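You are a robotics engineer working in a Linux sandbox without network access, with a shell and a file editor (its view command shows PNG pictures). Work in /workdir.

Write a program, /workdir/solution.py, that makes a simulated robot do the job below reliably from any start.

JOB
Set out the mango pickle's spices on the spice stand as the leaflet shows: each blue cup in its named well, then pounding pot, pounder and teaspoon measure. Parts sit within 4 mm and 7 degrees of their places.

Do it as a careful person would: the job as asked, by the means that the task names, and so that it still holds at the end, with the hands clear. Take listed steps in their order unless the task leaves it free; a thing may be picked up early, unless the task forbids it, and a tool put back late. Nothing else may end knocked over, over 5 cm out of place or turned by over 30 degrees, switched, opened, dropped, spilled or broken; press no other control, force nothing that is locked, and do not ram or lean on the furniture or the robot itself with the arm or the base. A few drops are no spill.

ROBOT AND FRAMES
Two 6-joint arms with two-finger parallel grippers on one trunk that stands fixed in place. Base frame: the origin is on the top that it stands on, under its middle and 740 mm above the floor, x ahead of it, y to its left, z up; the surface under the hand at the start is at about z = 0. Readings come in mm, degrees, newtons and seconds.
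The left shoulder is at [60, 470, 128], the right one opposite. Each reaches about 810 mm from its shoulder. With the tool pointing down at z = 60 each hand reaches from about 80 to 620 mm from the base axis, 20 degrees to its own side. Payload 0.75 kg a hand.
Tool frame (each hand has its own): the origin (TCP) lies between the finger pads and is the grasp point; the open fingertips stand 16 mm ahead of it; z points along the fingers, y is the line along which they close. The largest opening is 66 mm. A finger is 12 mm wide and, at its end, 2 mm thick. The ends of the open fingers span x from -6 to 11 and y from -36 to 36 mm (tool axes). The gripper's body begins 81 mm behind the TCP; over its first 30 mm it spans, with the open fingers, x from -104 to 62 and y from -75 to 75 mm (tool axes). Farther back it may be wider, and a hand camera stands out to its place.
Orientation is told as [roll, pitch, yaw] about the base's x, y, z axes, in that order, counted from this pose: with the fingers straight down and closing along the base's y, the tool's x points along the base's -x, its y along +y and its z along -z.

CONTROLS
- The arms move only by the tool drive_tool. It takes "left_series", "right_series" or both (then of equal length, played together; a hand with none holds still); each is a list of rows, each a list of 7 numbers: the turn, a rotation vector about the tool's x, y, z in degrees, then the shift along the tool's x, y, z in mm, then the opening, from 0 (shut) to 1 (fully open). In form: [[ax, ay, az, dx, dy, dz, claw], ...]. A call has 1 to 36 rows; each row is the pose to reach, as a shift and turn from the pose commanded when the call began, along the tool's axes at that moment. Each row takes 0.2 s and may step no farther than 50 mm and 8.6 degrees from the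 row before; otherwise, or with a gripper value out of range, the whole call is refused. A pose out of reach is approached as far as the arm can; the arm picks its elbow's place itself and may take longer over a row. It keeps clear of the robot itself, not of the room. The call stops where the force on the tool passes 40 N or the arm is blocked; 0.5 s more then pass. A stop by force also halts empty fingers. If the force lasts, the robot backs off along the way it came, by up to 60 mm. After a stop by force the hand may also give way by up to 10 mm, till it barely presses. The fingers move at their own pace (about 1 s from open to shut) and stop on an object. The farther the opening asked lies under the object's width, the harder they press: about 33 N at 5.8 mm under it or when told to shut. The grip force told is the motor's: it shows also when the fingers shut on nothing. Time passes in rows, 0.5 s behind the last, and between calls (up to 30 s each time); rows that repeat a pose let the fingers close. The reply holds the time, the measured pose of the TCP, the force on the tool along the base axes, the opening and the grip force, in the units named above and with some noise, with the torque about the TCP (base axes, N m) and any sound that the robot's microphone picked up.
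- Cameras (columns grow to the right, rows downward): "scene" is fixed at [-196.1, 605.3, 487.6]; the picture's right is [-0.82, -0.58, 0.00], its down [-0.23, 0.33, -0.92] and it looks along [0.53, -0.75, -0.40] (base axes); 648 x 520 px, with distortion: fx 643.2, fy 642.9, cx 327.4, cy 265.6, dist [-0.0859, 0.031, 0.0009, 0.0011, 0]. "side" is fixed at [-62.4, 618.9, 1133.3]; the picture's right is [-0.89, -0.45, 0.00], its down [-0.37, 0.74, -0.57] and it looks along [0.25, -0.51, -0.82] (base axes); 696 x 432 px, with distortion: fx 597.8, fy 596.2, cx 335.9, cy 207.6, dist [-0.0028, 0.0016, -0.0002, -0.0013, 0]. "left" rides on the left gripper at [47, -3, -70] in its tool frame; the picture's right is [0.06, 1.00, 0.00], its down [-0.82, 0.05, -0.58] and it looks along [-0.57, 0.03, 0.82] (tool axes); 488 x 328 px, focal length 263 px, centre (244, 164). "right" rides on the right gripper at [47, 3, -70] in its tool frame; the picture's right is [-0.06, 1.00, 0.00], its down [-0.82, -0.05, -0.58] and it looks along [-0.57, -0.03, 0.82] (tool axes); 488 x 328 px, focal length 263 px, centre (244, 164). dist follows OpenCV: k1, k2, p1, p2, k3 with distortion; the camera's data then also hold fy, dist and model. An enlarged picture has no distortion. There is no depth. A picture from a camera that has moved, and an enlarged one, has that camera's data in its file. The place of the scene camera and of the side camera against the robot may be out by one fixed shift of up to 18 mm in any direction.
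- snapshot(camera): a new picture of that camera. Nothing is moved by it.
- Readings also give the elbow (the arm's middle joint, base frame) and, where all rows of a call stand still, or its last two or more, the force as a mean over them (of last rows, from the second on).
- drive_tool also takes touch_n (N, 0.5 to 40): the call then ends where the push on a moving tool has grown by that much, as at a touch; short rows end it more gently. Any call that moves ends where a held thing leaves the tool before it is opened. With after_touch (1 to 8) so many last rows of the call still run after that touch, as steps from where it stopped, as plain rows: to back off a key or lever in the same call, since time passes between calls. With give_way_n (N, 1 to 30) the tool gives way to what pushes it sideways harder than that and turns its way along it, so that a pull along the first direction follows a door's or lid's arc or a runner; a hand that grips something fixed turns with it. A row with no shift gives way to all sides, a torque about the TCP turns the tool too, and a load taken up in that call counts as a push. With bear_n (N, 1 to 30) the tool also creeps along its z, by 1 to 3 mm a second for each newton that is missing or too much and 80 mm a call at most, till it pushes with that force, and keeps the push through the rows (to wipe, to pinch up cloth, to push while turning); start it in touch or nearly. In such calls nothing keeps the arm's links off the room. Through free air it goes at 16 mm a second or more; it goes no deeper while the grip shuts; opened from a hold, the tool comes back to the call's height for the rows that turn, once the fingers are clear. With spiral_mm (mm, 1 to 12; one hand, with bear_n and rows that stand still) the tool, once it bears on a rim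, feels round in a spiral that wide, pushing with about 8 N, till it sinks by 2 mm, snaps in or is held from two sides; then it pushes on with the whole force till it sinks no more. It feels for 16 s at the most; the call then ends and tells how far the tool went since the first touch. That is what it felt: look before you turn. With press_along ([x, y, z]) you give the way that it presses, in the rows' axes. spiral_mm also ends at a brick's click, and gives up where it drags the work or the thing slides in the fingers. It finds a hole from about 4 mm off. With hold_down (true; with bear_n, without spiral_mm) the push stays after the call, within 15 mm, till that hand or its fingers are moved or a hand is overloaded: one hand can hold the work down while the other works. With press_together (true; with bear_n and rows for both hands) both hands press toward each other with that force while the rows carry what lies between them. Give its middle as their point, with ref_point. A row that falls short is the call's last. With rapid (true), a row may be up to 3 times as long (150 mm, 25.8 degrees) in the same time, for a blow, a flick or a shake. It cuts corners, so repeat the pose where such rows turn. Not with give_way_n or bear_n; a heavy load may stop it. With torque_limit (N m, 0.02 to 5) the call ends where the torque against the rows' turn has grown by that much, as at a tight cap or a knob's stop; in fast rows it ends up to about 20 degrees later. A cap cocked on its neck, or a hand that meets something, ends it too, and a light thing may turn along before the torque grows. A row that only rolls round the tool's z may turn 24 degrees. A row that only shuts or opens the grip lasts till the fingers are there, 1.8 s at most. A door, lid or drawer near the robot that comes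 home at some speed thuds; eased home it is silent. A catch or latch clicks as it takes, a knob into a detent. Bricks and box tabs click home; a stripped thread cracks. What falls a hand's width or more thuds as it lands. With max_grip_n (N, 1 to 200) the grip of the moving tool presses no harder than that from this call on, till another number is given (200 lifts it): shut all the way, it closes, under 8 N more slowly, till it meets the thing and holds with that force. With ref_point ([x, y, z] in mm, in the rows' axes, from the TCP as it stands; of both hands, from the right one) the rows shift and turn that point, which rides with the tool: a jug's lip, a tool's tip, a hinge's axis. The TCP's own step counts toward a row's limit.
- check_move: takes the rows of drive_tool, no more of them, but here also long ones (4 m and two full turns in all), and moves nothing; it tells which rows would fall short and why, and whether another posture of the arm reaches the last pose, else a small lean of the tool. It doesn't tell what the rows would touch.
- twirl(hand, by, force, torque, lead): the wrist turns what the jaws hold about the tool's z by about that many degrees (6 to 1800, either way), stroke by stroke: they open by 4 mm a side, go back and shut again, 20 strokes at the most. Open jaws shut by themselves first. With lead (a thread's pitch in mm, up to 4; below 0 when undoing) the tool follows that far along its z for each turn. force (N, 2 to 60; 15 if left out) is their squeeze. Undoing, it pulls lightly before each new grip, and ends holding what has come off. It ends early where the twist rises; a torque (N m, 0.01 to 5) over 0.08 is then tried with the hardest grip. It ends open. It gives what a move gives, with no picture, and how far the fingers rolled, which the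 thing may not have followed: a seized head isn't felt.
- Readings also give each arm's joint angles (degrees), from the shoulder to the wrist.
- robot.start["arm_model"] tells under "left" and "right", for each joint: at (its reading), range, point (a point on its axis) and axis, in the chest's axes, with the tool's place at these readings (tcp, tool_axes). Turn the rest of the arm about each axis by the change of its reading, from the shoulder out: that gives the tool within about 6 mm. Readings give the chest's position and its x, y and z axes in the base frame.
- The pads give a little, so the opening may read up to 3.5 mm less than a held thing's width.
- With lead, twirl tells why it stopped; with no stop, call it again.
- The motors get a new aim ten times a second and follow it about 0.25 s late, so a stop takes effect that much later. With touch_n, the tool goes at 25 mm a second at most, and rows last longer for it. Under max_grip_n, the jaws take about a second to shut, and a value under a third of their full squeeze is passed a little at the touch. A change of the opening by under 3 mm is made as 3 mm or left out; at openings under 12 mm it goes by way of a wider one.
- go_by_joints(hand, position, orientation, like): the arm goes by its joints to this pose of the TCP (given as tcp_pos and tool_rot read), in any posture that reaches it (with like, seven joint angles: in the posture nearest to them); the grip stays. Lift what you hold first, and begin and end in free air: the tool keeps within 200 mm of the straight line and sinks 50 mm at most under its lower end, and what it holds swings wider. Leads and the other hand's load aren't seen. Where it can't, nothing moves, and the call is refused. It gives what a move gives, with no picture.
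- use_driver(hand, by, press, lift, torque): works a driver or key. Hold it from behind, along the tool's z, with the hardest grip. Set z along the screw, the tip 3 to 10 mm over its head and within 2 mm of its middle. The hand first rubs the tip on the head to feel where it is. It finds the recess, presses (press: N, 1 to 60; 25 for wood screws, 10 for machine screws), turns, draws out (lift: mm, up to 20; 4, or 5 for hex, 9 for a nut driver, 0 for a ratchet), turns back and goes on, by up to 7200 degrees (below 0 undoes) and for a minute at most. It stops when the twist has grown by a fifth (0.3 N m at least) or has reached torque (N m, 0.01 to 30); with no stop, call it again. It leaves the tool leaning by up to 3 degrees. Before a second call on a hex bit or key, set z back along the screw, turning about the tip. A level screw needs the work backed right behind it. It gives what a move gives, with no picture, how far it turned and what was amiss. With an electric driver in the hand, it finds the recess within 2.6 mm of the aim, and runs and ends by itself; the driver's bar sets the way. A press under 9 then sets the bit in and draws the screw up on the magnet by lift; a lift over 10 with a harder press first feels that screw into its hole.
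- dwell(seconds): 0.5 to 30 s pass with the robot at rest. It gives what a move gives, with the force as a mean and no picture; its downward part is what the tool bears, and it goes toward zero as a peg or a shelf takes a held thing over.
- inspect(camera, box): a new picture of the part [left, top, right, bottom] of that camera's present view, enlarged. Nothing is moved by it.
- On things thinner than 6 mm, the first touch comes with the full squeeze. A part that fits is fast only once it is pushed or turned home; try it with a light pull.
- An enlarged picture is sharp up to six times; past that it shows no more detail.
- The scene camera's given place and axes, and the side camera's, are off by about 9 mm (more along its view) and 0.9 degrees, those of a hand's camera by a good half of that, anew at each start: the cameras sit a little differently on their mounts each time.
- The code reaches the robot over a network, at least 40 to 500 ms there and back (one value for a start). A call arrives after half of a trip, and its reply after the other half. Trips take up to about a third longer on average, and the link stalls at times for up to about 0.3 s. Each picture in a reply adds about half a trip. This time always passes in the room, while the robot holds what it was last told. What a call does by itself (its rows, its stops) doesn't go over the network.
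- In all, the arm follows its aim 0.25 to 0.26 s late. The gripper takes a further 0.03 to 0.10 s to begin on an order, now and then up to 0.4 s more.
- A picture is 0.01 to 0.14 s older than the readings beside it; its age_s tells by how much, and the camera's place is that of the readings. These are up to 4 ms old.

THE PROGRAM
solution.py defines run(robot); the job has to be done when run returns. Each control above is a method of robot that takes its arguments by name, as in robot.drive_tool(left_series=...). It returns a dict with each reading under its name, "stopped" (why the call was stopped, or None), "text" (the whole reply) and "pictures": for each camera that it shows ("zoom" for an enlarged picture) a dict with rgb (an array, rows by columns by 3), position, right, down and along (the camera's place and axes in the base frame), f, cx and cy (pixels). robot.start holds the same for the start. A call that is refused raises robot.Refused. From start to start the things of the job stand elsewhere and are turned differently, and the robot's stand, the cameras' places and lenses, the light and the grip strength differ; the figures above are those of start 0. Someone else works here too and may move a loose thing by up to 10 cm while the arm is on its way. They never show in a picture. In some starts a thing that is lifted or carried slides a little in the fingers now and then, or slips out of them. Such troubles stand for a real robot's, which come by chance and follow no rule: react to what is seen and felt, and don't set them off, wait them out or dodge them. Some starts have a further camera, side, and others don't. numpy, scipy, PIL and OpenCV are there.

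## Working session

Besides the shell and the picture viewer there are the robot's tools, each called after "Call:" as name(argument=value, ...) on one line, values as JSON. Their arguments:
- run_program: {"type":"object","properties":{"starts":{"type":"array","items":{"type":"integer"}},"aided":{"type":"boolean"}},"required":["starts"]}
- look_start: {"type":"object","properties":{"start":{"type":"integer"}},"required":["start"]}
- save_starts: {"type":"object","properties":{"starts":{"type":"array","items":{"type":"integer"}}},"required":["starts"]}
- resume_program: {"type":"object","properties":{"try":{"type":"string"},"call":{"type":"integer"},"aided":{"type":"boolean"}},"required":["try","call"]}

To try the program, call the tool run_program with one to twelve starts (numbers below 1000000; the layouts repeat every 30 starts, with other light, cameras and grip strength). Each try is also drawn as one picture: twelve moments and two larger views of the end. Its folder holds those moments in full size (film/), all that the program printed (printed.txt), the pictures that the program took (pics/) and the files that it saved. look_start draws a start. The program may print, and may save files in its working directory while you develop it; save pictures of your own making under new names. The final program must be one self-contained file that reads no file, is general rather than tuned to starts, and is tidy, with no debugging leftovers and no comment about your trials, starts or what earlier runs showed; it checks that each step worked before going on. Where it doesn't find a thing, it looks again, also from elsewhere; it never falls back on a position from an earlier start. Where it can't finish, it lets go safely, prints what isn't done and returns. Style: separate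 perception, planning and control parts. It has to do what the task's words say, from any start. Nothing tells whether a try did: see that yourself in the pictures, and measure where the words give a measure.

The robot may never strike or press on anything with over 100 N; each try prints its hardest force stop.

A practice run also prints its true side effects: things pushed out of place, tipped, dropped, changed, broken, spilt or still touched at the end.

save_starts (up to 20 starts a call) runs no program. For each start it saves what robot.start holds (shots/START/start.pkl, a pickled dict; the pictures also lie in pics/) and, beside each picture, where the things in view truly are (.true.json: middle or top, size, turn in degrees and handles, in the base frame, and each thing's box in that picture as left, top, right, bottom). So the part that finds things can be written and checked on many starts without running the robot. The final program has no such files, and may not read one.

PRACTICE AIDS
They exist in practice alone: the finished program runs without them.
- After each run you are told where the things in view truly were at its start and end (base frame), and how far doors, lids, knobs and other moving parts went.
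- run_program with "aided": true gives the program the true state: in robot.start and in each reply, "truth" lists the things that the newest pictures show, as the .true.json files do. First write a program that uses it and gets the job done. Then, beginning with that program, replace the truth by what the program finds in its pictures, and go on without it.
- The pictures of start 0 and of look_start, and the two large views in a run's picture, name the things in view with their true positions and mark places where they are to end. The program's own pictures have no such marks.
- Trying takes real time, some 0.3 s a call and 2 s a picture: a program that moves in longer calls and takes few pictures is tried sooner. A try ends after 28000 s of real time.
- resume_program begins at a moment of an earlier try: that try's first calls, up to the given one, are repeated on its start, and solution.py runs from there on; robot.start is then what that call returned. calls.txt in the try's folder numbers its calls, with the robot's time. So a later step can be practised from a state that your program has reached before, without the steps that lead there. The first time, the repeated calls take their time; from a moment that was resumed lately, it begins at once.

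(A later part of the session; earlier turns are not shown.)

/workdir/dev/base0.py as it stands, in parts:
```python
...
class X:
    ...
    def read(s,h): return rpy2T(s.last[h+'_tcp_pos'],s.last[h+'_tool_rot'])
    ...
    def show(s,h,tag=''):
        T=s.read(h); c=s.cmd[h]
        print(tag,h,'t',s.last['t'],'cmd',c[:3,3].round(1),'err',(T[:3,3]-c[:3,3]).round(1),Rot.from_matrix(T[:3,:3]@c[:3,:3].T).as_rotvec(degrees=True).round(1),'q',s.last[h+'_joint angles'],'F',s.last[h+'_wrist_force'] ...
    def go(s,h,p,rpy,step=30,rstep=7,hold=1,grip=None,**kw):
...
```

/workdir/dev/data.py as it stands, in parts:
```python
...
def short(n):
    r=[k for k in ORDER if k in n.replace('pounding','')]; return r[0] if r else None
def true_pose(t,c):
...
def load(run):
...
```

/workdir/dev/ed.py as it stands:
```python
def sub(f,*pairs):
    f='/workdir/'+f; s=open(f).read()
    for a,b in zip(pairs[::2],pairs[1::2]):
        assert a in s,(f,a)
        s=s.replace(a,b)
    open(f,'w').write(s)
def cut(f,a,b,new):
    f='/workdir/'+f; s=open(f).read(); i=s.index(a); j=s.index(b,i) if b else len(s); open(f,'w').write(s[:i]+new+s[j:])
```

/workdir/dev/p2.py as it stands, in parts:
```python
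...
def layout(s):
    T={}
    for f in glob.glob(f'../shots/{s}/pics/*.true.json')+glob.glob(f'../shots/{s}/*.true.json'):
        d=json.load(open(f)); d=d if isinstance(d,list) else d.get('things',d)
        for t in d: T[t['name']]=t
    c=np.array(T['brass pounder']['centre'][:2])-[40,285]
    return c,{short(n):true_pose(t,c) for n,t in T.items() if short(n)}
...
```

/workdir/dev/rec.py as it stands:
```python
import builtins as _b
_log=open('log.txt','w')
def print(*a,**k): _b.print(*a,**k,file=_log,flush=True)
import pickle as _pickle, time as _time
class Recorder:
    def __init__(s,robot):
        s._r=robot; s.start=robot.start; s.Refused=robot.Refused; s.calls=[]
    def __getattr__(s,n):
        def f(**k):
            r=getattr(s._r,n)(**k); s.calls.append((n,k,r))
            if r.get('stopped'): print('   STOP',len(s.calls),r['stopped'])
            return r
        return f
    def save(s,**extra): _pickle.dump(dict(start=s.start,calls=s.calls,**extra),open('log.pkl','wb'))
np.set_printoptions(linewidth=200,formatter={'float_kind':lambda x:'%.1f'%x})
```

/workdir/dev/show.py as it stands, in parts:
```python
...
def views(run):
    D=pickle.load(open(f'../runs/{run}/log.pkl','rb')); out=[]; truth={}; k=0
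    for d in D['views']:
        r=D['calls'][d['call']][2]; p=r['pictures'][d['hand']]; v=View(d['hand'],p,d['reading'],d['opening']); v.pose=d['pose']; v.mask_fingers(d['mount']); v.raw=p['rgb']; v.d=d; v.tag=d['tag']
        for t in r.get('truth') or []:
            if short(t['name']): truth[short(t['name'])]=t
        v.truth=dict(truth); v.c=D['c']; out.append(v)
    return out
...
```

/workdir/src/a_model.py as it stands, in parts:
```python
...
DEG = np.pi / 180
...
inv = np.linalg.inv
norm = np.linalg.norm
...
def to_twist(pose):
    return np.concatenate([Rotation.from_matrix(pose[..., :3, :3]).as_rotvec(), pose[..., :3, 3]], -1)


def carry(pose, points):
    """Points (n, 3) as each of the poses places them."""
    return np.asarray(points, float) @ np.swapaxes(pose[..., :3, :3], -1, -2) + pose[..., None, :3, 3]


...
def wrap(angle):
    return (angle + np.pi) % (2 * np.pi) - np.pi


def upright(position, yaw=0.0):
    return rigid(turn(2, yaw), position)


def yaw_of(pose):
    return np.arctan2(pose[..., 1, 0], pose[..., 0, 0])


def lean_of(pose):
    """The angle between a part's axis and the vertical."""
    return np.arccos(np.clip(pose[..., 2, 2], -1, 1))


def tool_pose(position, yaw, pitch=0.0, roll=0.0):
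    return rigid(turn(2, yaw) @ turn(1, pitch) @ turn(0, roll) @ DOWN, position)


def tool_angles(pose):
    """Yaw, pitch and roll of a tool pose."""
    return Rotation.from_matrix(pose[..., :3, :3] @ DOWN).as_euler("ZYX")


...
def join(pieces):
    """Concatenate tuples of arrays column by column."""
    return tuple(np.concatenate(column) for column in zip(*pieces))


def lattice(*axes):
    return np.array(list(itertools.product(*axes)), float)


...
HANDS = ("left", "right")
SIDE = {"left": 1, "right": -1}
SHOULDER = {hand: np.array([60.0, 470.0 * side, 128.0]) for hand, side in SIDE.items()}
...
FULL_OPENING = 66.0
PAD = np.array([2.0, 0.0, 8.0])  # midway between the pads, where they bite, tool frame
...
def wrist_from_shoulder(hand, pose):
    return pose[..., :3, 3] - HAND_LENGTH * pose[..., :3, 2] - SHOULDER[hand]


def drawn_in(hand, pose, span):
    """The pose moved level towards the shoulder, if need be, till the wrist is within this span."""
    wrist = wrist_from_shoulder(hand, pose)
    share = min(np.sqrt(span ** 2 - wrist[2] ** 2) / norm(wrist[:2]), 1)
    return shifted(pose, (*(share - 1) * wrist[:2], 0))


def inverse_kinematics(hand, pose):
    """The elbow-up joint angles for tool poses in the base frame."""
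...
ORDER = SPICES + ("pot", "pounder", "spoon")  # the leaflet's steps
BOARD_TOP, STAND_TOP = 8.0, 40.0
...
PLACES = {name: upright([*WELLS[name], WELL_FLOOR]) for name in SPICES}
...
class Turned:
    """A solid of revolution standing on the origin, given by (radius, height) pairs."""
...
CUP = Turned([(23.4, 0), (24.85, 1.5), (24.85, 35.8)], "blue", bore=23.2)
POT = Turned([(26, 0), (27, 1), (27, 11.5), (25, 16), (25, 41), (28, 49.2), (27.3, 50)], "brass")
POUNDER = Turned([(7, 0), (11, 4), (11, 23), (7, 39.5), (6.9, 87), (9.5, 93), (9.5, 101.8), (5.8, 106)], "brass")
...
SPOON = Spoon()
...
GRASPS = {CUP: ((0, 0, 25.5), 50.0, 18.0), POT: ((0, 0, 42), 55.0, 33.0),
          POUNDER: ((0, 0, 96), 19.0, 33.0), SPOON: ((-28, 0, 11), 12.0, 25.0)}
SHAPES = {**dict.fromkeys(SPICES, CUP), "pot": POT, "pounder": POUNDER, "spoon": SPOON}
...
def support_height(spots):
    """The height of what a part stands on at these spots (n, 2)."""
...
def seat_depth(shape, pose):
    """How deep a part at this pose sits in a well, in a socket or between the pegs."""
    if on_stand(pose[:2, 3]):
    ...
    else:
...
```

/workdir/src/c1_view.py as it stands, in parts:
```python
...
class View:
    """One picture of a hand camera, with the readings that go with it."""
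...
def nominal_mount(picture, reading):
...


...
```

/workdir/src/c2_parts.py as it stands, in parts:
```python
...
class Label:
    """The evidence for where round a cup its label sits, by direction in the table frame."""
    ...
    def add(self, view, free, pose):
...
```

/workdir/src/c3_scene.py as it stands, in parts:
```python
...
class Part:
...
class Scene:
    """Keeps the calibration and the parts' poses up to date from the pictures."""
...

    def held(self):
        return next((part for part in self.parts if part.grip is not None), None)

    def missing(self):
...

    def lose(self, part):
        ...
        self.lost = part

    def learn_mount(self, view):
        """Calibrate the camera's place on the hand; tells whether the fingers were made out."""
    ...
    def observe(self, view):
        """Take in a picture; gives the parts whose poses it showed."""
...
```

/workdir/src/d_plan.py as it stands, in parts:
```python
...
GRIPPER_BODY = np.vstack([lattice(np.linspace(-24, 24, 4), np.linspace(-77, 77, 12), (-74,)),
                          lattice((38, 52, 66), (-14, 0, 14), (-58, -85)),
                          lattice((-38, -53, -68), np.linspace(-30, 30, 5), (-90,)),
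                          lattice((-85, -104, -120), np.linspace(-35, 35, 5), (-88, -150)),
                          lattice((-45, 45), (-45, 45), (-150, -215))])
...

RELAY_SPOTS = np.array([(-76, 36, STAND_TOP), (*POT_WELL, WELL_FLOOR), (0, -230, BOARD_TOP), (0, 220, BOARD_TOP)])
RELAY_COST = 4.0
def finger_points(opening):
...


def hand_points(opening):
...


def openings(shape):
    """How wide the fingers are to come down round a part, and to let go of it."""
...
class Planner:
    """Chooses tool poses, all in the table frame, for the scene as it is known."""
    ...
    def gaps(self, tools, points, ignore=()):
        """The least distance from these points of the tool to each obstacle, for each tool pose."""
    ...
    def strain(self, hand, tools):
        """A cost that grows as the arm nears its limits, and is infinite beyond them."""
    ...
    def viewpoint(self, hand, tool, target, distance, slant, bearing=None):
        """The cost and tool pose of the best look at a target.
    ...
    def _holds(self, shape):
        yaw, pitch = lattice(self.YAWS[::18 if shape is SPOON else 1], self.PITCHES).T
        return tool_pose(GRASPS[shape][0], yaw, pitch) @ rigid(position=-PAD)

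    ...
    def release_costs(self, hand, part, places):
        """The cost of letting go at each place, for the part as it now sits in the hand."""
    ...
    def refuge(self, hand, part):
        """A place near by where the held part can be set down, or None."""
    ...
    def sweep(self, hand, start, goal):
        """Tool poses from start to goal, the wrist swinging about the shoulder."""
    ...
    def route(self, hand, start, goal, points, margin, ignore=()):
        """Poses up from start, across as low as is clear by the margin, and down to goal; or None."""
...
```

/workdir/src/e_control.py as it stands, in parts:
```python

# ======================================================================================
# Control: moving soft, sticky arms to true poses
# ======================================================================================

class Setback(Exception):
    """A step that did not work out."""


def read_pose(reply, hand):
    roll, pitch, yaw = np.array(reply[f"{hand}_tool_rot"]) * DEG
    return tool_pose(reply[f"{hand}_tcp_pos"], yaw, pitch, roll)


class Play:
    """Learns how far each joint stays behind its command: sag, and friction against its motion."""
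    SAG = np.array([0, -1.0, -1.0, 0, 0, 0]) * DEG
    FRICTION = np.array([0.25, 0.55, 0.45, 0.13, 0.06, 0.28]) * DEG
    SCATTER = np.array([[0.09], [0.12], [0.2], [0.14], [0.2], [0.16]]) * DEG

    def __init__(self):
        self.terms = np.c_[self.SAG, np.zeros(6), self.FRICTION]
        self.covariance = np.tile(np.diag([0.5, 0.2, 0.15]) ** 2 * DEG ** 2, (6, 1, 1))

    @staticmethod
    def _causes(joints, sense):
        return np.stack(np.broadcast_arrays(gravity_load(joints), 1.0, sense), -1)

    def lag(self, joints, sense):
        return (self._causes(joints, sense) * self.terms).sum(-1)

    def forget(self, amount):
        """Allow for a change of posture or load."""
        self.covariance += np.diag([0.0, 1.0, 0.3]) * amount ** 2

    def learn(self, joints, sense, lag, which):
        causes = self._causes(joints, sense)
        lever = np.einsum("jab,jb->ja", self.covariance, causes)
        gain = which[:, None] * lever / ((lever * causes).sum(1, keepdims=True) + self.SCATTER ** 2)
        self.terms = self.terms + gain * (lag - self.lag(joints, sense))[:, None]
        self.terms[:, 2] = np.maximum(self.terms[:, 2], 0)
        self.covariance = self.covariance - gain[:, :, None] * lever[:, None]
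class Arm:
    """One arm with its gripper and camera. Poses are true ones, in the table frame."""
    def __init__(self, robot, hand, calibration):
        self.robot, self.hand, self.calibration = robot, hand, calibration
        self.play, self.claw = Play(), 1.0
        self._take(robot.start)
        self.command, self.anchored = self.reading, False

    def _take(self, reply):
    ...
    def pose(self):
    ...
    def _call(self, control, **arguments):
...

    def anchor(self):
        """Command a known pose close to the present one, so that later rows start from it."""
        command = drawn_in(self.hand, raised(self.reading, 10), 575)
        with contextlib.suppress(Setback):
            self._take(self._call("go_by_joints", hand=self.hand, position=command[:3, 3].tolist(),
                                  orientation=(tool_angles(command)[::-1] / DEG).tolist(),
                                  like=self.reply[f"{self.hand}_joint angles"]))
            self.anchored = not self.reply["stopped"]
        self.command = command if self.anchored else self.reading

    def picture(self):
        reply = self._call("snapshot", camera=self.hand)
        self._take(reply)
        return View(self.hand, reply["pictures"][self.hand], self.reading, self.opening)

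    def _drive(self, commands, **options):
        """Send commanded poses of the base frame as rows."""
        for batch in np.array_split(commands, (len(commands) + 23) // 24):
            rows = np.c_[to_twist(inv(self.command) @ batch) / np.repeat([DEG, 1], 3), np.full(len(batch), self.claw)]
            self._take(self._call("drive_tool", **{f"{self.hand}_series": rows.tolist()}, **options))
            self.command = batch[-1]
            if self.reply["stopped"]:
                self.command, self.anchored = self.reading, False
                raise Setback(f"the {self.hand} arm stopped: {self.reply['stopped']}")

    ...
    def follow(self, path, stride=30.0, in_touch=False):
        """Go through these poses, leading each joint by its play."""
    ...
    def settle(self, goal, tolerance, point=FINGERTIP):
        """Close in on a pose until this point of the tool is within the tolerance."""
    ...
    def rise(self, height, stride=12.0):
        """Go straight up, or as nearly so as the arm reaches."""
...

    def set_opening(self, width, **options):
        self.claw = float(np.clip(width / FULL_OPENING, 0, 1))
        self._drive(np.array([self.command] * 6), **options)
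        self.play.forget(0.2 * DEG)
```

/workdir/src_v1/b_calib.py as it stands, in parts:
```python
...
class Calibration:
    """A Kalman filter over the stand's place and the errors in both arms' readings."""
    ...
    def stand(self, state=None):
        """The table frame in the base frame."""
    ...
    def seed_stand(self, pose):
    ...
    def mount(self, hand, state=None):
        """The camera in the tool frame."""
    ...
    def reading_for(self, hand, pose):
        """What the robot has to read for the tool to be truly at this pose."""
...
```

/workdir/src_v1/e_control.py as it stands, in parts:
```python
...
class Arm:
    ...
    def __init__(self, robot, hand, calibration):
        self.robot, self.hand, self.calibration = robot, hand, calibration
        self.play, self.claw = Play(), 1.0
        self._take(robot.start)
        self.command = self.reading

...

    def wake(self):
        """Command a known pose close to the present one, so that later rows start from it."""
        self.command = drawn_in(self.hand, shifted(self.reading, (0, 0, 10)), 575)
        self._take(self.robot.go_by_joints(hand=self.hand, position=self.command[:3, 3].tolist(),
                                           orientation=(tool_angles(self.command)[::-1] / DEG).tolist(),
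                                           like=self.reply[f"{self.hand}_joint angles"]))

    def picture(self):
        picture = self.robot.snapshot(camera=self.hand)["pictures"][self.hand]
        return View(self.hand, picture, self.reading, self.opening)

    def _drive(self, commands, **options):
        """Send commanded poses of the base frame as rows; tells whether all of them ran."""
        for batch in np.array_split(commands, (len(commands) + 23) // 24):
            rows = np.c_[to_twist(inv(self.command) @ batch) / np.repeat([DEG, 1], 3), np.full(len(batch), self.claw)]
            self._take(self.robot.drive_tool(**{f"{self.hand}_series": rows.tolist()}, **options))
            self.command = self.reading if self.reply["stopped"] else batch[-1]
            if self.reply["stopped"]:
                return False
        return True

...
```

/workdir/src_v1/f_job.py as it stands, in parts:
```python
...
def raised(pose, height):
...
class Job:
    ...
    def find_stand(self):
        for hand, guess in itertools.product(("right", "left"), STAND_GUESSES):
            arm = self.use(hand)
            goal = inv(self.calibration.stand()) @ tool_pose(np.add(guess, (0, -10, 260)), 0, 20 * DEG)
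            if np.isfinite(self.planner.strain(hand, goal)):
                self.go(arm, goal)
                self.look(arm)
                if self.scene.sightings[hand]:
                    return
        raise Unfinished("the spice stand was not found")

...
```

```bash
cd /workdir && python - <<'E'
import sys; sys.path.insert(0,'dev')
from ed import *
cut('src/e_control.py','    def anchor(self):','    def _drive','''    def wake(self):
        """Command a known pose close to the present one, so that later rows start from it."""
        command = drawn_in(self.hand, raised(self.reading, 10), 575)
        with contextlib.suppress(Setback):
            self._take(self._call("go_by_joints", hand=self.hand, position=command[:3, 3].tolist(),
                                  orientation=(tool_angles(command)[::-1] / DEG).tolist(),
                                  like=self.reply[f"{self.hand}_joint angles"]))
            self.command = self.reading if self.reply["stopped"] else command

    def picture(self):
        picture = self._call("snapshot", camera=self.hand)["pictures"][self.hand]
        return View(self.hand, picture, self.reading, self.opening)

''')
sub('src/e_control.py','''            self.command = batch[-1]
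            if self.reply["stopped"]:
                self.command, self.anchored = self.reading, False
''','''            self.command = self.reading if self.reply["stopped"] else batch[-1]
            if self.reply["stopped"]:
''','self.command, self.anchored = self.reading, False','self.command = self.reading')
open('src/f_job.py','w').write('''

# ======================================================================================
# The job
# ======================================================================================

STAND_GUESSES = ((250, -40, 0), (170, 0, 0), (340, -80, 0), (250, 60, 0), (250, -140, 0))  # base frame
BOARD_SPOTS = lattice((-60, 60), (230, -230, 0), (20,))
TABLE_SPOTS = np.vstack([lattice((-170,), (250, 110, -110, -250), (20,)), lattice((-60, 90), (370, -370), (20,))])
ATTEMPTS = 8


def in_place(part):
    place = PLACES[part.name]
    miss = (part.pose - place)[:3, 3]
    turned = 0 if part.shape in (POT, POUNDER) else wrap(yaw_of(part.pose) - yaw_of(place))
    return norm(miss[:2]) < 2.8 and abs(miss[2]) < 4 and lean_of(part.pose) < 5 * DEG and abs(turned) < 3.5 * DEG


class Job:
    """Takes the leaflet's steps in order, with one hand at work and the other at rest."""

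    def __init__(self, robot):
        start = robot.start
        self.calibration = Calibration({hand: nominal_mount(start["pictures"][hand], read_pose(start, hand))
                                        for hand in HANDS})
        self.calibration.seed_stand(upright(STAND_GUESSES[0]))
        self.scene = Scene(self.calibration)
        self.planner = Planner(self.calibration, self.scene)
        self.arms = {hand: Arm(robot, hand, self.calibration) for hand in HANDS}
        self.mounted = {hand: self.scene.learn_mount(View(hand, start["pictures"][hand], arm.reading, arm.opening))
                        for hand, arm in self.arms.items()}
        self.active = None

    # ---- Moving and looking ----

    def rest_pose(self, hand):
        return inv(self.calibration.stand()) @ tool_pose((330, 430 * SIDE[hand], 250), 0)

    def use(self, hand):
        """This hand's arm, once the other is out of its way; with None, both rest."""
        if self.active not in (None, hand):
            self.go(self.arms[self.active], self.rest_pose(self.active))
        self.active = hand
        return self.arms.get(hand)

    def go(self, arm, goal):
        """Take the hand, with what it holds, to a pose by a clear route."""
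        points, part = hand_points(arm.opening), self.scene.held()
        if part:
            part.pose = arm.pose @ part.grip
            points = np.vstack([points, carry(part.grip, part.shape.skin)])
        path = self.planner.route(arm.hand, arm.pose, goal, points, 10, [part])
        if path is None:
            raise Setback("there is no clear route")
        arm.follow(path, 20 if part else 30)

    def look(self, arm):
        """Take a picture; gives the parts seen."""
        view = arm.picture()
        if not self.mounted[arm.hand]:
            self.mounted[arm.hand] = self.scene.learn_mount(view)
        return self.scene.observe(view)

    def view(self, target, distance, slant, bearing=None, hands=HANDS):
        """Look at a point with the hand that does so best, if any can."""
        options = {hand: self.planner.viewpoint(hand, self.arms[hand].pose, np.array(target), distance, slant, bearing)
                   for hand in hands}
        hand = min(hands, key=lambda hand: options[hand][0] + (0 if hand == self.active else 2))
        if np.isfinite(options[hand][0]):
            arm = self.use(hand)
            self.go(arm, options[hand][1])
            self.look(arm)

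    # ---- Getting to know the scene ----

    def prepare(self):
        for hand, arm in self.arms.items():
            arm.wake()
            arm.follow(self.planner.sweep(hand, arm.pose, self.rest_pose(hand)))
        self.find_stand()
        for hand in ("right", "left"):
            self.calibrate(hand)
            self.view((0, 230 * SIDE[hand], 20), 330, 10 * DEG, np.pi, [hand])
            self.view((0, 230 * SIDE[hand], 20), 300, 30 * DEG, -90 * DEG * SIDE[hand], [hand])

    def find_stand(self):
        for hand, guess in itertools.product(("right", "left"), STAND_GUESSES):
            goal = inv(self.calibration.stand()) @ tool_pose(np.add(guess, (0, -10, 260)), 0, 20 * DEG)
            if np.isfinite(self.planner.strain(hand, goal)):
                arm = self.use(hand)
                self.go(arm, goal)
                self.look(arm)
                if self.scene.sightings[hand]:
                    return
        raise Setback("the spice stand was not found")

    def calibrate(self, hand):
        """Look at the stand from several sides, till this arm's errors are known."""
        for slant, bearing in ((15, None), (30, 120), (30, 60), (20, 150), (20, 90), (10, 180), (35, 100)):
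            self.view((0, 0, STAND_TOP), 250 if slant < 30 else 220, slant * DEG,
                      bearing and bearing * DEG * SIDE[hand], [hand])
            if self.scene.sightings[hand] >= 3 and self.mounted[hand] and bearing not in (None, 120):
                return
        raise Setback(f"the {hand} hand could not be calibrated")

    def search(self, name):
        """Look round for missing parts: once for any, and from all sides for those like the named one."""
        leads = [part.middle for part in self.scene.parts + [self.scene.lost] if part and not self.scene.knows(part)]
        looks = [(lead, 190, slant, bearing) for slant, bearing in ((20, None), (30, 90), (30, -90)) for lead in leads]
        looks += [(spot, 270, 15, None) for spot in BOARD_SPOTS]
        further = [(spot, 270, 15, None) for spot in TABLE_SPOTS]
        further += [(spot, 220, 30, bearing) for bearing in (90, -90, 180) for spot in BOARD_SPOTS]
        for count, (spot, distance, slant, bearing) in enumerate(looks + further):
            if not any(count < len(looks) or SHAPES[other] is SHAPES[name] for other in self.scene.missing()):
                return
            self.view(spot, distance, slant * DEG, bearing and bearing * DEG)

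    def locate(self, name):
        """The named part, once a picture has shown where it now is."""
        for bearing in (None, 90, -90, 180):
            part = self.scene.part(name)
            if part and not part.sure:
                self.view(part.middle, 160, 30 * DEG, bearing and bearing * DEG)
        if part in self.scene.parts and not part.sure:
            self.scene.lose(part)
        self.search(name)
        if name in self.scene.missing():
            raise Unfinished(f"the {name} was not found")
        return self.scene.part(name)

    def read_label(self, cup):
        """Walk the camera round a cup till it is clear which way its label faces."""
        for offset in (0, 0, 40, -40, 80, -80, 180):
            if cup.label.doubt < 2.2 * DEG:
                return
            self.view(cup.middle + [0, 0, 6], 150, 38 * DEG, yaw_of(cup.pose) + np.pi + offset * DEG)
            if cup not in self.scene.parts:
                raise Setback("it is no longer where it was")
        if cup.label.doubt > 6 * DEG:
            cup.label = Label()
            raise Setback("its label was not made out")

    # ---- Picking and placing ----

    def pick(self, arm, part, hold):
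        """Come down round the part, correcting by sight on the way; grasp it and lift it clear."""
        name, planned, (point, _, squeeze) = part.name, part.pose, GRASPS[part.shape]
        wide, clear = openings(part.shape)[0], part.shape.height - point[2] + 20
        if abs(arm.opening - wide) > 3:
            arm.set_opening(wide)
        self.go(arm, raised(planned @ hold, clear))
        for height in (clear, 0):
            arm.settle(raised(part.pose @ hold, height), 1.0)
            if part not in self.look(arm) or part.name != name:
                part.sure = False
                raise Setback("it is not where it was")
            change = inv(planned @ hold) @ part.pose @ hold
            if norm(change[:3, 3]) > 12 or norm(to_twist(change)[:3]) > 20 * DEG:
                raise Setback("it has moved")
            arm.settle(raised(part.pose @ hold, height), 1.0)
        part.grip, part.label, part.sure = inv(hold), Label(), False
        arm.set_opening(0, max_grip_n=squeeze)
        self.check_hold(arm, part)
        arm.rise(seat_depth(part.shape, part.pose) + 15, 8)

    @staticmethod
    def holds(arm, part):
        return -6 < arm.opening - GRASPS[part.shape][1] < 4

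    def check_hold(self, arm, part):
        if not self.holds(arm, part):
            raise Setback("it is not between the fingers")

    def align(self, arm, part, goal):
        """Bring the held part to a pose by sight, allowing for how it may have slid in the fingers."""
        for _ in range(5):
            self.look(arm)
            self.check_hold(arm, part)
            miss = part.pose - goal
            if norm(miss[:2, 3]) < 0.7 and abs(miss[2, 3]) < 1.5 and norm(to_twist(inv(goal) @ part.pose)[:3]) < 2 * DEG:
                return
            if not np.isfinite(self.planner.release_costs(arm.hand, part, goal[None])):
                raise Setback("it has slid too far in the fingers")
            arm.settle(goal @ inv(part.grip), 0.5, part.grip[:3, 3])

    def put(self, arm, part, place):
        """Carry the held part over a place, lower it, and let go once it is seated."""
        depth = seat_depth(part.shape, place)
        self.go(arm, raised(place, depth + 12) @ inv(part.grip))
        for _ in range(3):
            self.align(arm, part, raised(place, depth + 5))
            arm.follow([raised(place, -1) @ inv(part.grip)], 4, in_touch=True)
            self.look(arm)
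            if part.pose[2, 3] < place[2, 3] + 3:
                return self.let_go(arm, part)
            arm.follow([raised(place, depth + 8) @ inv(part.grip)], 8, in_touch=True)
        raise Setback("it does not go down into its place")

    def let_go(self, arm, part):
        part.grip, part.sure = None, False
        arm.set_opening(openings(part.shape)[1])
        arm.rise(part.shape.height - GRASPS[part.shape][0][2] + 22)
        self.look(arm)
        arm.set_opening(FULL_OPENING)

    # ---- When a step does not work out ----

    def set_down(self, arm, part):
        """Put the held part on a clear place or, failing that, on whatever is under it."""
        place = self.planner.refuge(arm.hand, part)
        with contextlib.suppress(Setback):
            if place is not None:
                self.put(arm, part, place)
        if part.grip is not None and self.holds(arm, part):
            skin = carry(arm.pose @ part.grip, part.shape.skin)
            with contextlib.suppress(Setback):
                arm.touch_down((skin[:, 2] - support_height(skin[:, :2])).min())
            self.let_go(arm, part)

    def recover(self):
        """Empty the working hand without dropping anything, and draw it back."""
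        arm, part = self.arms.get(self.active), self.scene.held()
        if part and self.holds(arm, part):
            with contextlib.suppress(Setback):
                self.set_down(arm, part)
        if self.scene.held():
            spot = (arm.pose @ part.grip)[:2, 3]
            part.pose, part.grip, part.sure = upright((*spot, support_height(spot)), yaw_of(part.pose)), None, False
        if arm:
            with contextlib.suppress(Setback):
                arm.set_opening(FULL_OPENING)
                arm.rise(np.clip(200 - arm.pose[2, 3], 1, 50))

    # ---- The steps ----

    def examine(self, name):
        """The named part, looked at closely enough to tell whether it is in its place."""
        part = self.locate(name)
        if part.shape is CUP:
            self.read_label(part)
        if not in_place(part) and norm((part.pose - PLACES[name])[:3, 3]) < 8:
            part.sure = False
            part = self.locate(name)
        return part

    def set_out(self, name):
        """See the part into its place; tells whether it had to be moved."""
        for attempt in range(ATTEMPTS + 1):
            try:
                part = self.examine(name)
                if part.name != name:
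                    continue
                if in_place(part):
                    return attempt > 0
                if attempt < ATTEMPTS:
                    hop = self.planner.hop(part)
                    if not np.isfinite(hop.cost):
                        part.sure = False
                        raise Setback("no hand can take it to its place")
                    arm = self.use(hop.hand)
                    self.pick(arm, part, hop.hold)
                    self.put(arm, part, hop.place)
            except Setback as setback:
                print(f"{name}: {setback}")
                self.recover()
        raise Unfinished(f"the {name} could not be brought to its place")

    def do(self):
        """Set out the parts in order, then go over them again till none needs moving."""
        self.prepare()
        for _ in range(3):
            if not any([self.set_out(name) for name in ORDER]):
                return
            for part in self.scene.parts:
                part.sure = False
            self.view((0, 0, STAND_TOP), 230, 15 * DEG)

    def left_undone(self):
        return [name for name in ORDER if name in self.scene.missing() or not in_place(self.scene.part(name))]


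def run(robot):
    job = Job(robot)
    try:
        job.do()
    except (Setback, Unfinished) as trouble:
        print(f"Stopped: {trouble}.")
        job.recover()
    with contextlib.suppress(Setback):
        job.use(None)
    undone = job.left_undone()
    print(f"Not in place: {', '.join(undone)}." if undone else "All parts are in place.")
''')
sub('src/f_job.py','''ATTEMPTS = 8

''','''ATTEMPTS = 8


class Unfinished(Exception):
    """The job cannot be carried on."""

''')
sub('src/c3_scene.py','''    def held(self):''','''    def knows(self, part):
        """Whether the part has a name, and a part of that name has been found."""
        return bool(part.name and self.part(part.name))

    def held(self):''')
sub('src/e_control.py','''    def set_opening(''','''    def touch_down(self, depth):
        """Go straight down by this much, or till something is felt."""
        steps = np.linspace(0, -depth, int(abs(depth) / 5) + 3)[1:]
        self._drive(np.array([raised(self.command, step) for step in steps]), touch_n=12)

    def set_opening(''')
E
cat > dev/trace.py <<'E'
_Job=Job
class Job(_Job):
    def __init__(s,robot):
        s.robot=robot; s.views=[]; s.c=None; s.truth={}; robot.job=s; s.events=[]; super().__init__(robot)
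    def _truth(s):
        for n,k,r in [(0,0,s.robot.start)]+s.robot.calls[-3:]:
            for t in r.get('truth') or []:
                if t['name']=='spice stand' or t['name']=='spice work board': s.c=np.array(t['centre'][:2])
                elif t['name']=='brass pounder' and s.c is None: s.c=np.array(t['centre'][:2])-[40,285]
                nm=[n for n in ORDER if n in t['name'].replace('pounding','')]
                if nm: s.truth[nm[0]]=t
    def look(s,arm):
        import sys,copy
        view=arm.picture()
        if not s.mounted[arm.hand]: s.mounted[arm.hand]=s.scene.learn_mount(view)
        before=[(p.name,p.pose,p.grip) for p in s.scene.parts]; sure=[p.sure for p in s.scene.parts]
        cal=(s.calibration.state.copy(),s.calibration.covariance.copy())
        seen=s.scene.observe(view); s._truth(); d,f,_=s.scene.last; fr=sys._getframe(1); tag=fr.f_code.co_name
        if tag=='view': tag=fr.f_back.f_code.co_name
        s.views.append(dict(tag=tag,name=getattr(s,'now',''),hand=arm.hand,call=len(s.robot.calls)-1,reading=view.reading,opening=view.opening,pose=view.pose,mount=s.calibration.mount(arm.hand),stand=s.calibration.stand(),tool=arm.pose,before=before,sure=sure,cal=cal,after=[(p.name or 'salt',p.pose,p.grip,p in seen) for p in s.scene.parts],white=np.median(np.concatenate(s.scene.whites[arm.hand]),0),ok=True))
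        p=s.scene.part(getattr(s,'now','?')); x=''
        if p:
            x=f'{"S" if p in seen else "-"} {p.pose[:3,3]} yaw {yaw_of(p.pose)/DEG:.1f} lean {lean_of(p.pose)/DEG:.1f}'
            if p.shape is CUP and p.grip is None: x+=f' lab {p.label.doubt/DEG:.1f}'
            if p.grip is not None: x+=f' pad {carry(p.grip,[GRASPS[p.shape][0]])[0]-PAD}'
            t=s.truth.get(p.name)
            if t and s.c is not None: x+=f' | err {p.middle-t["centre"]+np.r_[s.c,0]} z {t["foot_top_z"][0]} yaw {wrap((t["yaw"]+(180 if p.shape is SPOON else 90))*DEG)/DEG:.0f} tilt {t["tilt"]}'
        print(f'{len(s.views)-1:3d} c{len(s.robot.calls)} {arm.hand[0]} {tag:10s} reg',None if f is None else f'{f.seen:.0f}/{f.support:.2f}',f'n{len(s.scene.parts)} w{arm.opening:.1f}',x)
        return seen
    def set_out(s,name):
        s.now=name; print('==',name); return super().set_out(name)
    def pick(s,arm,part,hold):
        print(' pick',arm.hand,part.name,'tool',tool_angles(part.pose@hold)/DEG); super().pick(arm,part,hold); print(' held',arm.opening,arm.reply[arm.hand+'_grasp_force'])
    def put(s,arm,part,place):
        print(' put',place[:3,3],'tool',tool_angles(place@inv(part.grip))/DEG); super().put(arm,part,place)
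_run=run
def run(robot):
    robot=Recorder(robot)
    try: _run(robot)
    finally: robot.save(views=robot.job.views,c=robot.job.c,truth=robot.job.truth); _b.print('pictures',len(robot.job.views),'calls',len(robot.calls))
E
python build.py dev/rec.py dev/trace.py && cd dev && python p2.py 1 | cut -c1-200
```

```text
0 [330. -67.] 3s turm:r3/10 chil:r3/10 hing:l6/-10@-76,36 >:r1/0 must:l6/10@-76,36 >:r1/0 salt:l6/-10@-76,36 >:r1/0 pot:r1/10 poun:l0/0 spoo:r13/0
1 [330. -67.] 3s turm:r2/10 chil:r3/10 hing:l6/-10@-76,36 >:r1/0 must:l6/10@-76,36 >:r1/0 salt:l6/10@-76,36 >:r1/0 pot:r0/0 poun:l0/0 spoo:r21/-10
2 [280. -17.] 3s turm:r4/20 chil:r4/20 hing:l3/-10 must:l5/0@-76,36 >:r1/0 salt:l5/0@-76,36 >:r1/0 pot:r3/20 poun:l0/0 spoo:r13/0
3 [180. -17.] 3s turm:r7/-20 chil:r5/-20 hing:l2/-10 must:l10/0@-32,0 >:r2/0 salt:l7/-20 pot:r0/0 poun:l0/0 spoo:r13/0
4 [180. -17.] 4s turm:r7/10@-76,36 >:l2/0 chil:r6/-20 hing:l4/0 must:l6/10 salt:l6/-20 pot:r6/30 poun:l0/0 spoo:r13/0
5 [180. -17.] 2s turm:r4/-10 chil:r4/20 hing:l1/0 must:l3/-10 salt:l5/-20 pot:r0/0 poun:l0/0 spoo:r13/0
6 [330. -67.] 3s turm:r2/10 chil:r3/10 hing:l6/-10@-76,36 >:r2/0 must:l6/-10@-76,36 >:r1/0 salt:l6/-10@-76,36 >:r1/0 pot:r0/0 poun:l0/0 spoo:r16/0
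7 [180. -17.] 2s turm:r10/30 chil:r6/-20 hing:l1/0 must:l3/-10 salt:l5/20 pot:r1/10 poun:l0/0 spoo:r13/0
8 [230. -17.] 3s turm:r4/10 chil:r5/20 hing:l6/0 must:l5/0@-76,36 >:r1/0 salt:l5/0@-76,36 >:r1/0 pot:r0/0 poun:l0/0 spoo:r13/0
9 [330. -67.] 3s turm:r2/10 chil:r3/10 hing:l9/0@-76,36 >:r1/0 must:l6/-10@-76,36 >:r1/0 salt:l6/-10@-76,36 >:r1/0 pot:r0/0 poun:l0/0 spoo:r13/0
10 [180. -17.] 2s turm:r7/10@-76,36 >:l2/0 chil:r3/10 hing:l1/0 must:l3/-10 salt:l5/20 pot:r0/0 poun:l0/0 spoo:r13/0
11 [180. -17.] 2s turm:r8/-20 chil:r3/10 hing:l1/0 must:l4/-10 salt:l7/20 pot:r0/0 poun:l0/0 spoo:r13/0
12 [180. -17.] 2s turm:r9/20@-76,36 >:l2/0 chil:r2/10 hing:l1/0 must:l3/-10 salt:l6/10 pot:r2/10 poun:l0/0 spoo:r13/0
13 [180. -17.] 2s turm:r5/20 chil:r6/-20 hing:l1/0 must:l4/-10 salt:l4/20 pot:r0/0 poun:l0/0 spoo:r13/0
14 [330. -67.] 3s turm:r2/10 chil:r3/10 hing:l6/10@-76,36 >:r1/0 must:l7/0@-76,36 >:r1/0 salt:l6/-10@-76,36 >:r1/0 pot:r0/0 poun:l0/0 spoo:r13/0
15 [180. -17.] 2s turm:r8/20 chil:r2/10 hing:l1/0 must:l4/10 salt:l5/20 pot:r0/0 poun:l0/0 spoo:r14/0
16 [180. -17.] 3s turm:r5/-20 chil:r8/20 hing:l3/0 must:l3/-10 salt:l7/10@-76,36 >:r2/0 pot:r1/10 poun:l0/0 spoo:r13/0
17 [330. -67.] 2s turm:r3/10 chil:r4/10 hing:l6/-10@-76,36 >:r2/0 must:l6/-10@-76,36 >:r1/0 salt:l6/-10@-76,36 >:r1/0 pot:r0/0 poun:l0/0 spoo:r26/-10
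18 [180. -17.] 2s turm:r12/-30 chil:r3/10 hing:l2/0 must:l4/-10 salt:l5/20 pot:r1/10 poun:l0/0 spoo:r13/0
19 [180. -17.] 2s turm:r7/30 chil:r6/-20 hing:l1/0 must:l4/-10 salt:l4/20 pot:r1/0 poun:l0/0 spoo:r13/0
20 [180. -17.] 3s turm:r12/30@-76,36 >:l2/0 chil:r7/20 hing:l5/0 must:l4/-10 salt:l7/10@-76,36 >:r2/0 pot:r0/0 poun:l0/0 spoo:r13/0
21 [180. -17.] 2s turm:r3/10 chil:r5/20 hing:l2/0 must:l4/-10 salt:l5/20 pot:r0/0 poun:l0/0 spoo:r21/-10
22 [180. -17.] 2s turm:r9/20 chil:r2/10 hing:l1/0 must:l5/20 salt:l6/10 pot:r1/0 poun:l0/0 spoo:r13/0
23 [180. -17.] 2s turm:r3/10 chil:r6/20 hing:l2/0 must:l9/10 salt:l5/20 pot:r0/0 poun:l0/0 spoo:r13/0
24 [280. -67.] 3s turm:r8/20@-76,36 >:l1/0 chil:r2/10 hing:l5/0@-76,36 >:r1/0 must:l6/0@-76,36 >:r1/0 salt:r5/-20 pot:r0/0 poun:l0/0 spoo:r13/0
25 [180. -17.] 3s turm:r5/20 chil:r2/10 hing:l1/0 must:l9/0@-32,0 >:r2/0 salt:l5/10 pot:r0/0 poun:l0/0 spoo:linf/-30
26 [180. -17.] 3s turm:r8/20@-76,36 >:l2/0 chil:r13/30@-76,36 >:l2/0 hing:l1/0 must:l9/0@-32,0 >:r2/0 salt:l4/20 pot:r1/10 poun:l0/0 spoo:r13/0
27 [330. -67.] 3s turm:r2/10 chil:r3/10 hing:l5/0@-76,36 >:r1/0 must:l6/10@-76,36 >:r1/0 salt:l5/0@-76,36 >:r1/0 pot:r0/0 poun:l0/0 spoo:r21/10
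28 [330. -67.] 3s turm:r3/10 chil:r5/10 hing:l6/-10@-76,36 >:r2/0 must:l6/-10@-76,36 >:r1/0 salt:l6/-10@-76,36 >:r1/0 pot:r0/0 poun:l0/0 spoo:r13/0
29 [180. -17.] 3s turm:r5/20 chil:r13/30@-76,36 >:l2/10 hing:l1/0 must:l10/0@-32,0 >:r2/0 salt:l7/10@-76,36 >:r2/0 pot:r3/20 poun:l0/0 spoo:r13/0
```

```bash
cd /workdir/dev && cat > p3.py <<'E'
from p2 import *
st=pickle.load(open('../shots/0/start.pkl','rb')); print([(j['range']) for j in st['arm_model']['right']['joints']] if 'joints' in st['arm_model']['right'] else st['arm_model']['right'])
c,P=layout(25)
cal=Calibration({h:nominal_mount(st['pictures'][h],read_pose(st,h)) for h in HANDS}); cal.seed_stand(upright((*c,0)))
sc=Scene(cal); pl=Planner(cal,sc); sc.parts=[Part(SHAPES[n],PLACES[n] if n!='spoon' else p,n) for n,p in P.items()]
p=sc.part('spoon'); H=pl._holds(SPOON); T=p.pose@H
for h in HANDS:
  for t,s,f,b in zip(T,pl.strain(h,T),pl.gaps(T,finger_points(36),[p]).min(1),pl.gaps(T,GRIPPER_BODY,[p]).min(1)):
    r=cal.reading_for(h,t); print(h,tool_angles(t)/DEG,inverse_kinematics(h,r)/DEG,'%.0f'%norm(wrist_from_shoulder(h,r)),'%.1f %.1f %.1f'%(s,f,b))
E
python p3.py
```

```text
{'at': [54.7, 31.49, 0.0, 44.42, 0.03, 105.41, 54.18], 'range': [[-175.0, 175.0], [-104.0, 70.0], [0.0, 0.0], [2.0, 178.0], [-175.0, 175.0], [-105.0, 126.0], [-175.0, 175.0]], 'point': [[60.0, -470.0, -48.0], [60.0, -470.0, 0.0], [60.0, -470.0, 0.0], [179.9, -300.7, 224.8], [292.0, -142.4, 273.4], [348.1, -63.2, 297.8], [346.6, -65.2, 193.1]], 'axis': [[0.0, 0.0, 1.0], [-0.8161, 0.5779, 0.0], [0.0, 0.0, 0.0], [-0.8161, 0.5779, 0.0], [0.5605, 0.7916, 0.2434], [-0.8162, 0.5778, 0.0005], [-0.0138, -0.0186, -0.9997]], 'slides': [False, False, False, False, False, False, False], 'tcp': [345.4, -66.9, 98.1], 'tool_axes': [[-0.9999, -0.0082, 0.0131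], [-0.0085, 0.9998, -0.0185], [-0.013, -0.0186, -0.9997]]}
left [169. -30.   0.] [-80.05  73.34  11.97 -28.82 104.41 106.05] 1698 inf 1.0 1.5
left [169. -20.   0.] [-82.23  72.22  11.97 -19.32 101.8  105.78] 1650 inf 1.4 -2.7
left [169. -10.   0.] [-84.62  71.5   11.97  -9.72  99.24 105.05] 1602 inf 2.0 -4.2
left [169.   0.   0.] [-87.13  71.22  11.97  -0.    96.81 103.87] 1557 inf 3.0 -4.2
left [169.  10.   0.] [-89.7   71.4   11.97   9.84  94.58 102.26] 1516 inf 2.4 -4.1
left [169.  20.   0.] [-92.23  72.06  11.97  19.78  92.63 100.27] 1480 inf 2.1 -4.1
left [169.  30.   0.] [-94.63  73.17  11.97  29.8   91.04  97.94] 1451 inf 2.1 -3.6
left [-11. -30.   0.] [-94.38  73.03  11.97  29.78  91.04 -81.77] 1453 inf 1.0 -3.9
left [-11. -20.  -0.] [-91.96  71.96  11.97  19.76  92.63 -79.44] 1484 inf 1.4 -3.9
left [-11. -10.  -0.] [-89.42  71.36  11.97   9.83  94.58 -77.45] 1520 inf 2.0 -3.8
left [-11.   0.   0.] [-86.85  71.23  11.97   0.    96.8  -75.85] 1562 inf 3.0 -4.0
left [-11.  10.   0.] [-84.35  71.56  11.97  -9.7   99.23 -74.67] 1607 inf 2.4 -4.1
left [-11.  20.   0.] [-81.98  72.33  11.97 -19.29 101.79 -73.95] 1655 inf 2.1 -1.9
left [-11.  30.  -0.] [-79.83  73.49  11.97 -28.77 104.4  -73.68] 1703 inf 2.1 2.8
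right [169. -30.   0.] [  42.75  -10.34  151.53   27.54   60.69 -144.58] 206 0.4 1.0 1.5
right [169. -20.   0.] [  51.46  -17.17  153.55   21.68   55.16 -131.82] 196 3.4 1.4 -2.7
right [169. -10.   0.] [  62.51  -22.07  155.01   12.44   50.59 -114.71] 189 inf 2.0 -4.2
right [169.   0.   0.] [ 75.34 -24.18 155.8   -0.    48.38 -93.66] 185 inf 3.0 -4.2
right [169.  10.   0.] [ 88.51 -22.98 155.85 -13.01  49.53 -71.81] 185 inf 2.4 -4.1
right [169.  20.   0.] [100.39 -18.66 155.17 -23.36  53.42 -52.93] 188 inf 2.1 -4.1
right [169.  30.   0.] [110.04 -11.99 153.8  -30.13  58.58 -38.37] 195 1.6 2.1 -3.6
right [-11. -30.   0.] [109.09 -12.81 153.98 -30.37  58.84 140.66] 194 2.4 1.0 -3.9
right [-11. -20.  -0.] [ 99.19 -19.26 155.28 -23.52  53.55 125.87] 187 inf 1.4 -3.9
right [-11. -10.  -0.] [ 87.1  -23.27 155.88 -13.06  49.55 106.78] 184 inf 2.0 -3.8
right [-11.   0.   0.] [ 73.87 -24.11 155.75  -0.    48.36  84.87] 185 inf 3.0 -4.0
right [-11.  10.   0.] [ 61.19 -21.65 154.88  12.37  50.52  63.99] 189 inf 2.4 -4.1
right [-11.  20.   0.] [ 50.39 -16.49 153.36  21.51  54.99  47.13] 197 2.7 2.1 -1.9
right [-11.  30.  -0.] [ 41.93  -9.51 151.28  27.31  60.41  34.6 ] 207 0.0 2.1 2.8
```

```bash
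cd /workdir && ls shots/25/pics; python - <<'E'
import cv2,numpy as np,glob
ims=[]
for s in (25,):
  for f in sorted(glob.glob(f'shots/{s}/pics/*s[ci]*.png')):
    im=cv2.imread(f); ims.append(cv2.resize(im,None,fx=760/im.shape[0],fy=760/im.shape[0],interpolation=cv2.INTER_CUBIC))
cv2.imwrite('view/a.jpg',np.hstack(ims))
E
```

```text
000_left.json
000_left.png
000_left.true.json
000_right.json
000_right.png
000_right.true.json
000_scene.json
000_scene.png
000_scene.true.json
000_side.json
000_side.png
000_side.true.json
```

View /workdir/view/a.jpg

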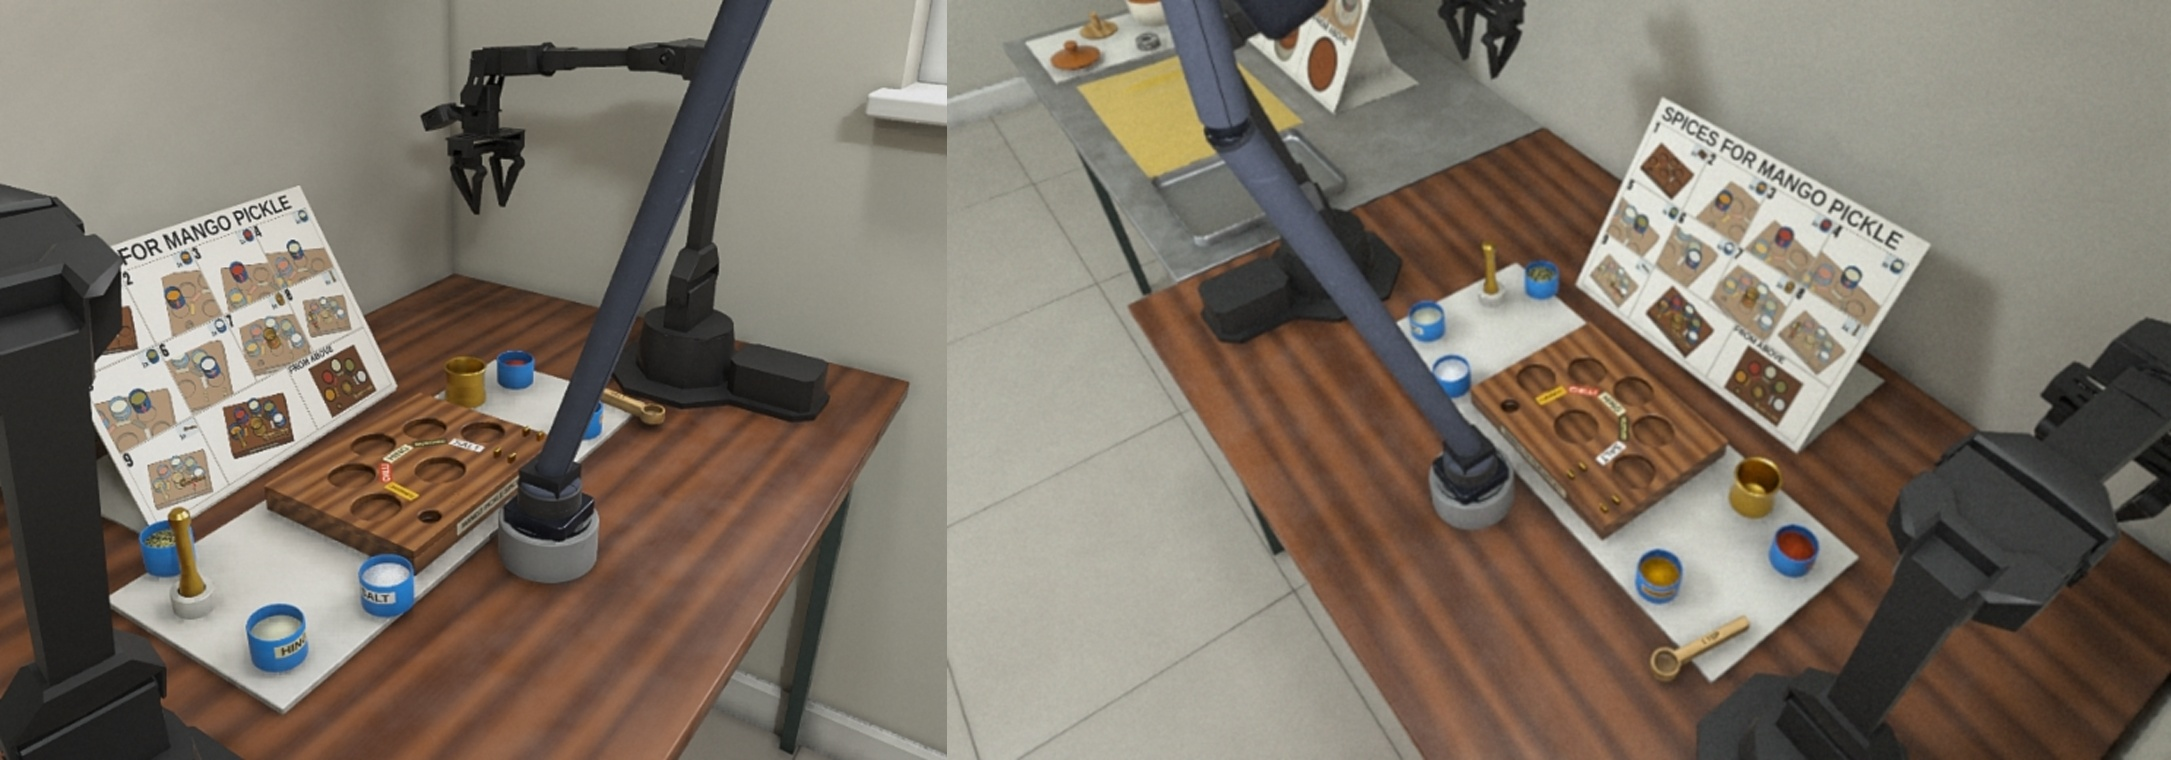

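```bash
cd /workdir && python - <<'E'
import sys; sys.path.insert(0,'dev')
from ed import *
cut('src/d_plan.py','POSTS = ','RELAY_SPOTS','''MAST = Turned([(52, 0), (52, 60), (40, 61), (40, 110), (22, 111), (22, 220)])
TURRET = Turned([(100, 0), (100, 10), (60, 11), (60, 85), (45, 86), (45, 190)])
POSTS = [(MAST, (0, 0, 0))] + [(TURRET, (*shoulder[:2], 0)) for shoulder in SHOULDER.values()]
''')
sub('src/a_model.py','SPOON: ((-28, 0, 11)','SPOON: ((-28, 0, 12)')
sub('src/d_plan.py','''        yaw, pitch = lattice(self.YAWS[::18 if shape is SPOON else 1], self.PITCHES).T
''','''        choices = (self.YAWS[::18], np.arange(-40, 41, 5) * DEG) if shape is SPOON else (self.YAWS, self.PITCHES)
        yaw, pitch = lattice(*choices).T
''')
E
python build.py dev/rec.py dev/trace.py && cd dev && for s in 1 2 3; do python p2.py $s | grep "^25 \|inf\|^17 \|^1 " | sed 's/turm.*poun/../'; done
cat > rep.py <<'E'
"""python rep.py prefix: one line per try: final errors by truth, plus notable events"""
from data import *
import re,os
for d in sorted(glob.glob(f'../runs/{sys.argv[1]}_*'),key=lambda d:int(d.split('start')[1])):
    if not os.path.exists(d+'/log.pkl'): print(d,'no log'); continue
    D=pickle.load(open(d+'/log.pkl','rb')); L=open(d+'/log.txt').read().splitlines(); out=[]
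    ev=[l.strip()[:70] for l in L if re.match(r'\s+STOP|\w+: |Stopped|Not in',l)]
    slid=[]
    for l in L:
        m=re.search(r'pad \[([^\]]*)\]',l)
        if m and norm(np.array(m.group(1).split(),float))>3: slid.append(l.split()[0])
    miss=[l.split()[0] for l in L if re.search(r' w[\d.]+ - ',l) and re.search(' (pick|align|put|let_go) ',l)]
    print(d.split('_')[-1],len(D['views']),'views',sum(' pick ' in l[:7] for l in L),'picks',ev,'slid',','.join(slid),'unseen',','.join(miss))
E
cat ../runs/013_start3/printed.txt; ls ../runs/013_start3
```

```text
1 [330. -67.] 3s ..:l0/0 spoo:r16/-10
17 [330. -67.] 3s ..:l0/0 spoo:r17/-15
25 [180. -17.] 3s ..:l0/0 spoo:r33/-30
1 [330. -67.] 3s ..:l0/0 spoo:r16/-10
17 [330. -67.] 3s ..:l0/0 spoo:r17/-15
25 [180. -17.] 4s ..:l0/0 spoo:r31/-30
1 [330. -67.] 4s ..:l0/0 spoo:r16/-10
17 [330. -67.] 3s ..:l0/0 spoo:r16/-15
25 [180. -17.] 4s ..:l0/0 spoo:r32/-30
pictures 112 calls 412 t 746
calls.txt
film
film.png
log.pkl
log.txt
pics
printed.txt
solution.py
```

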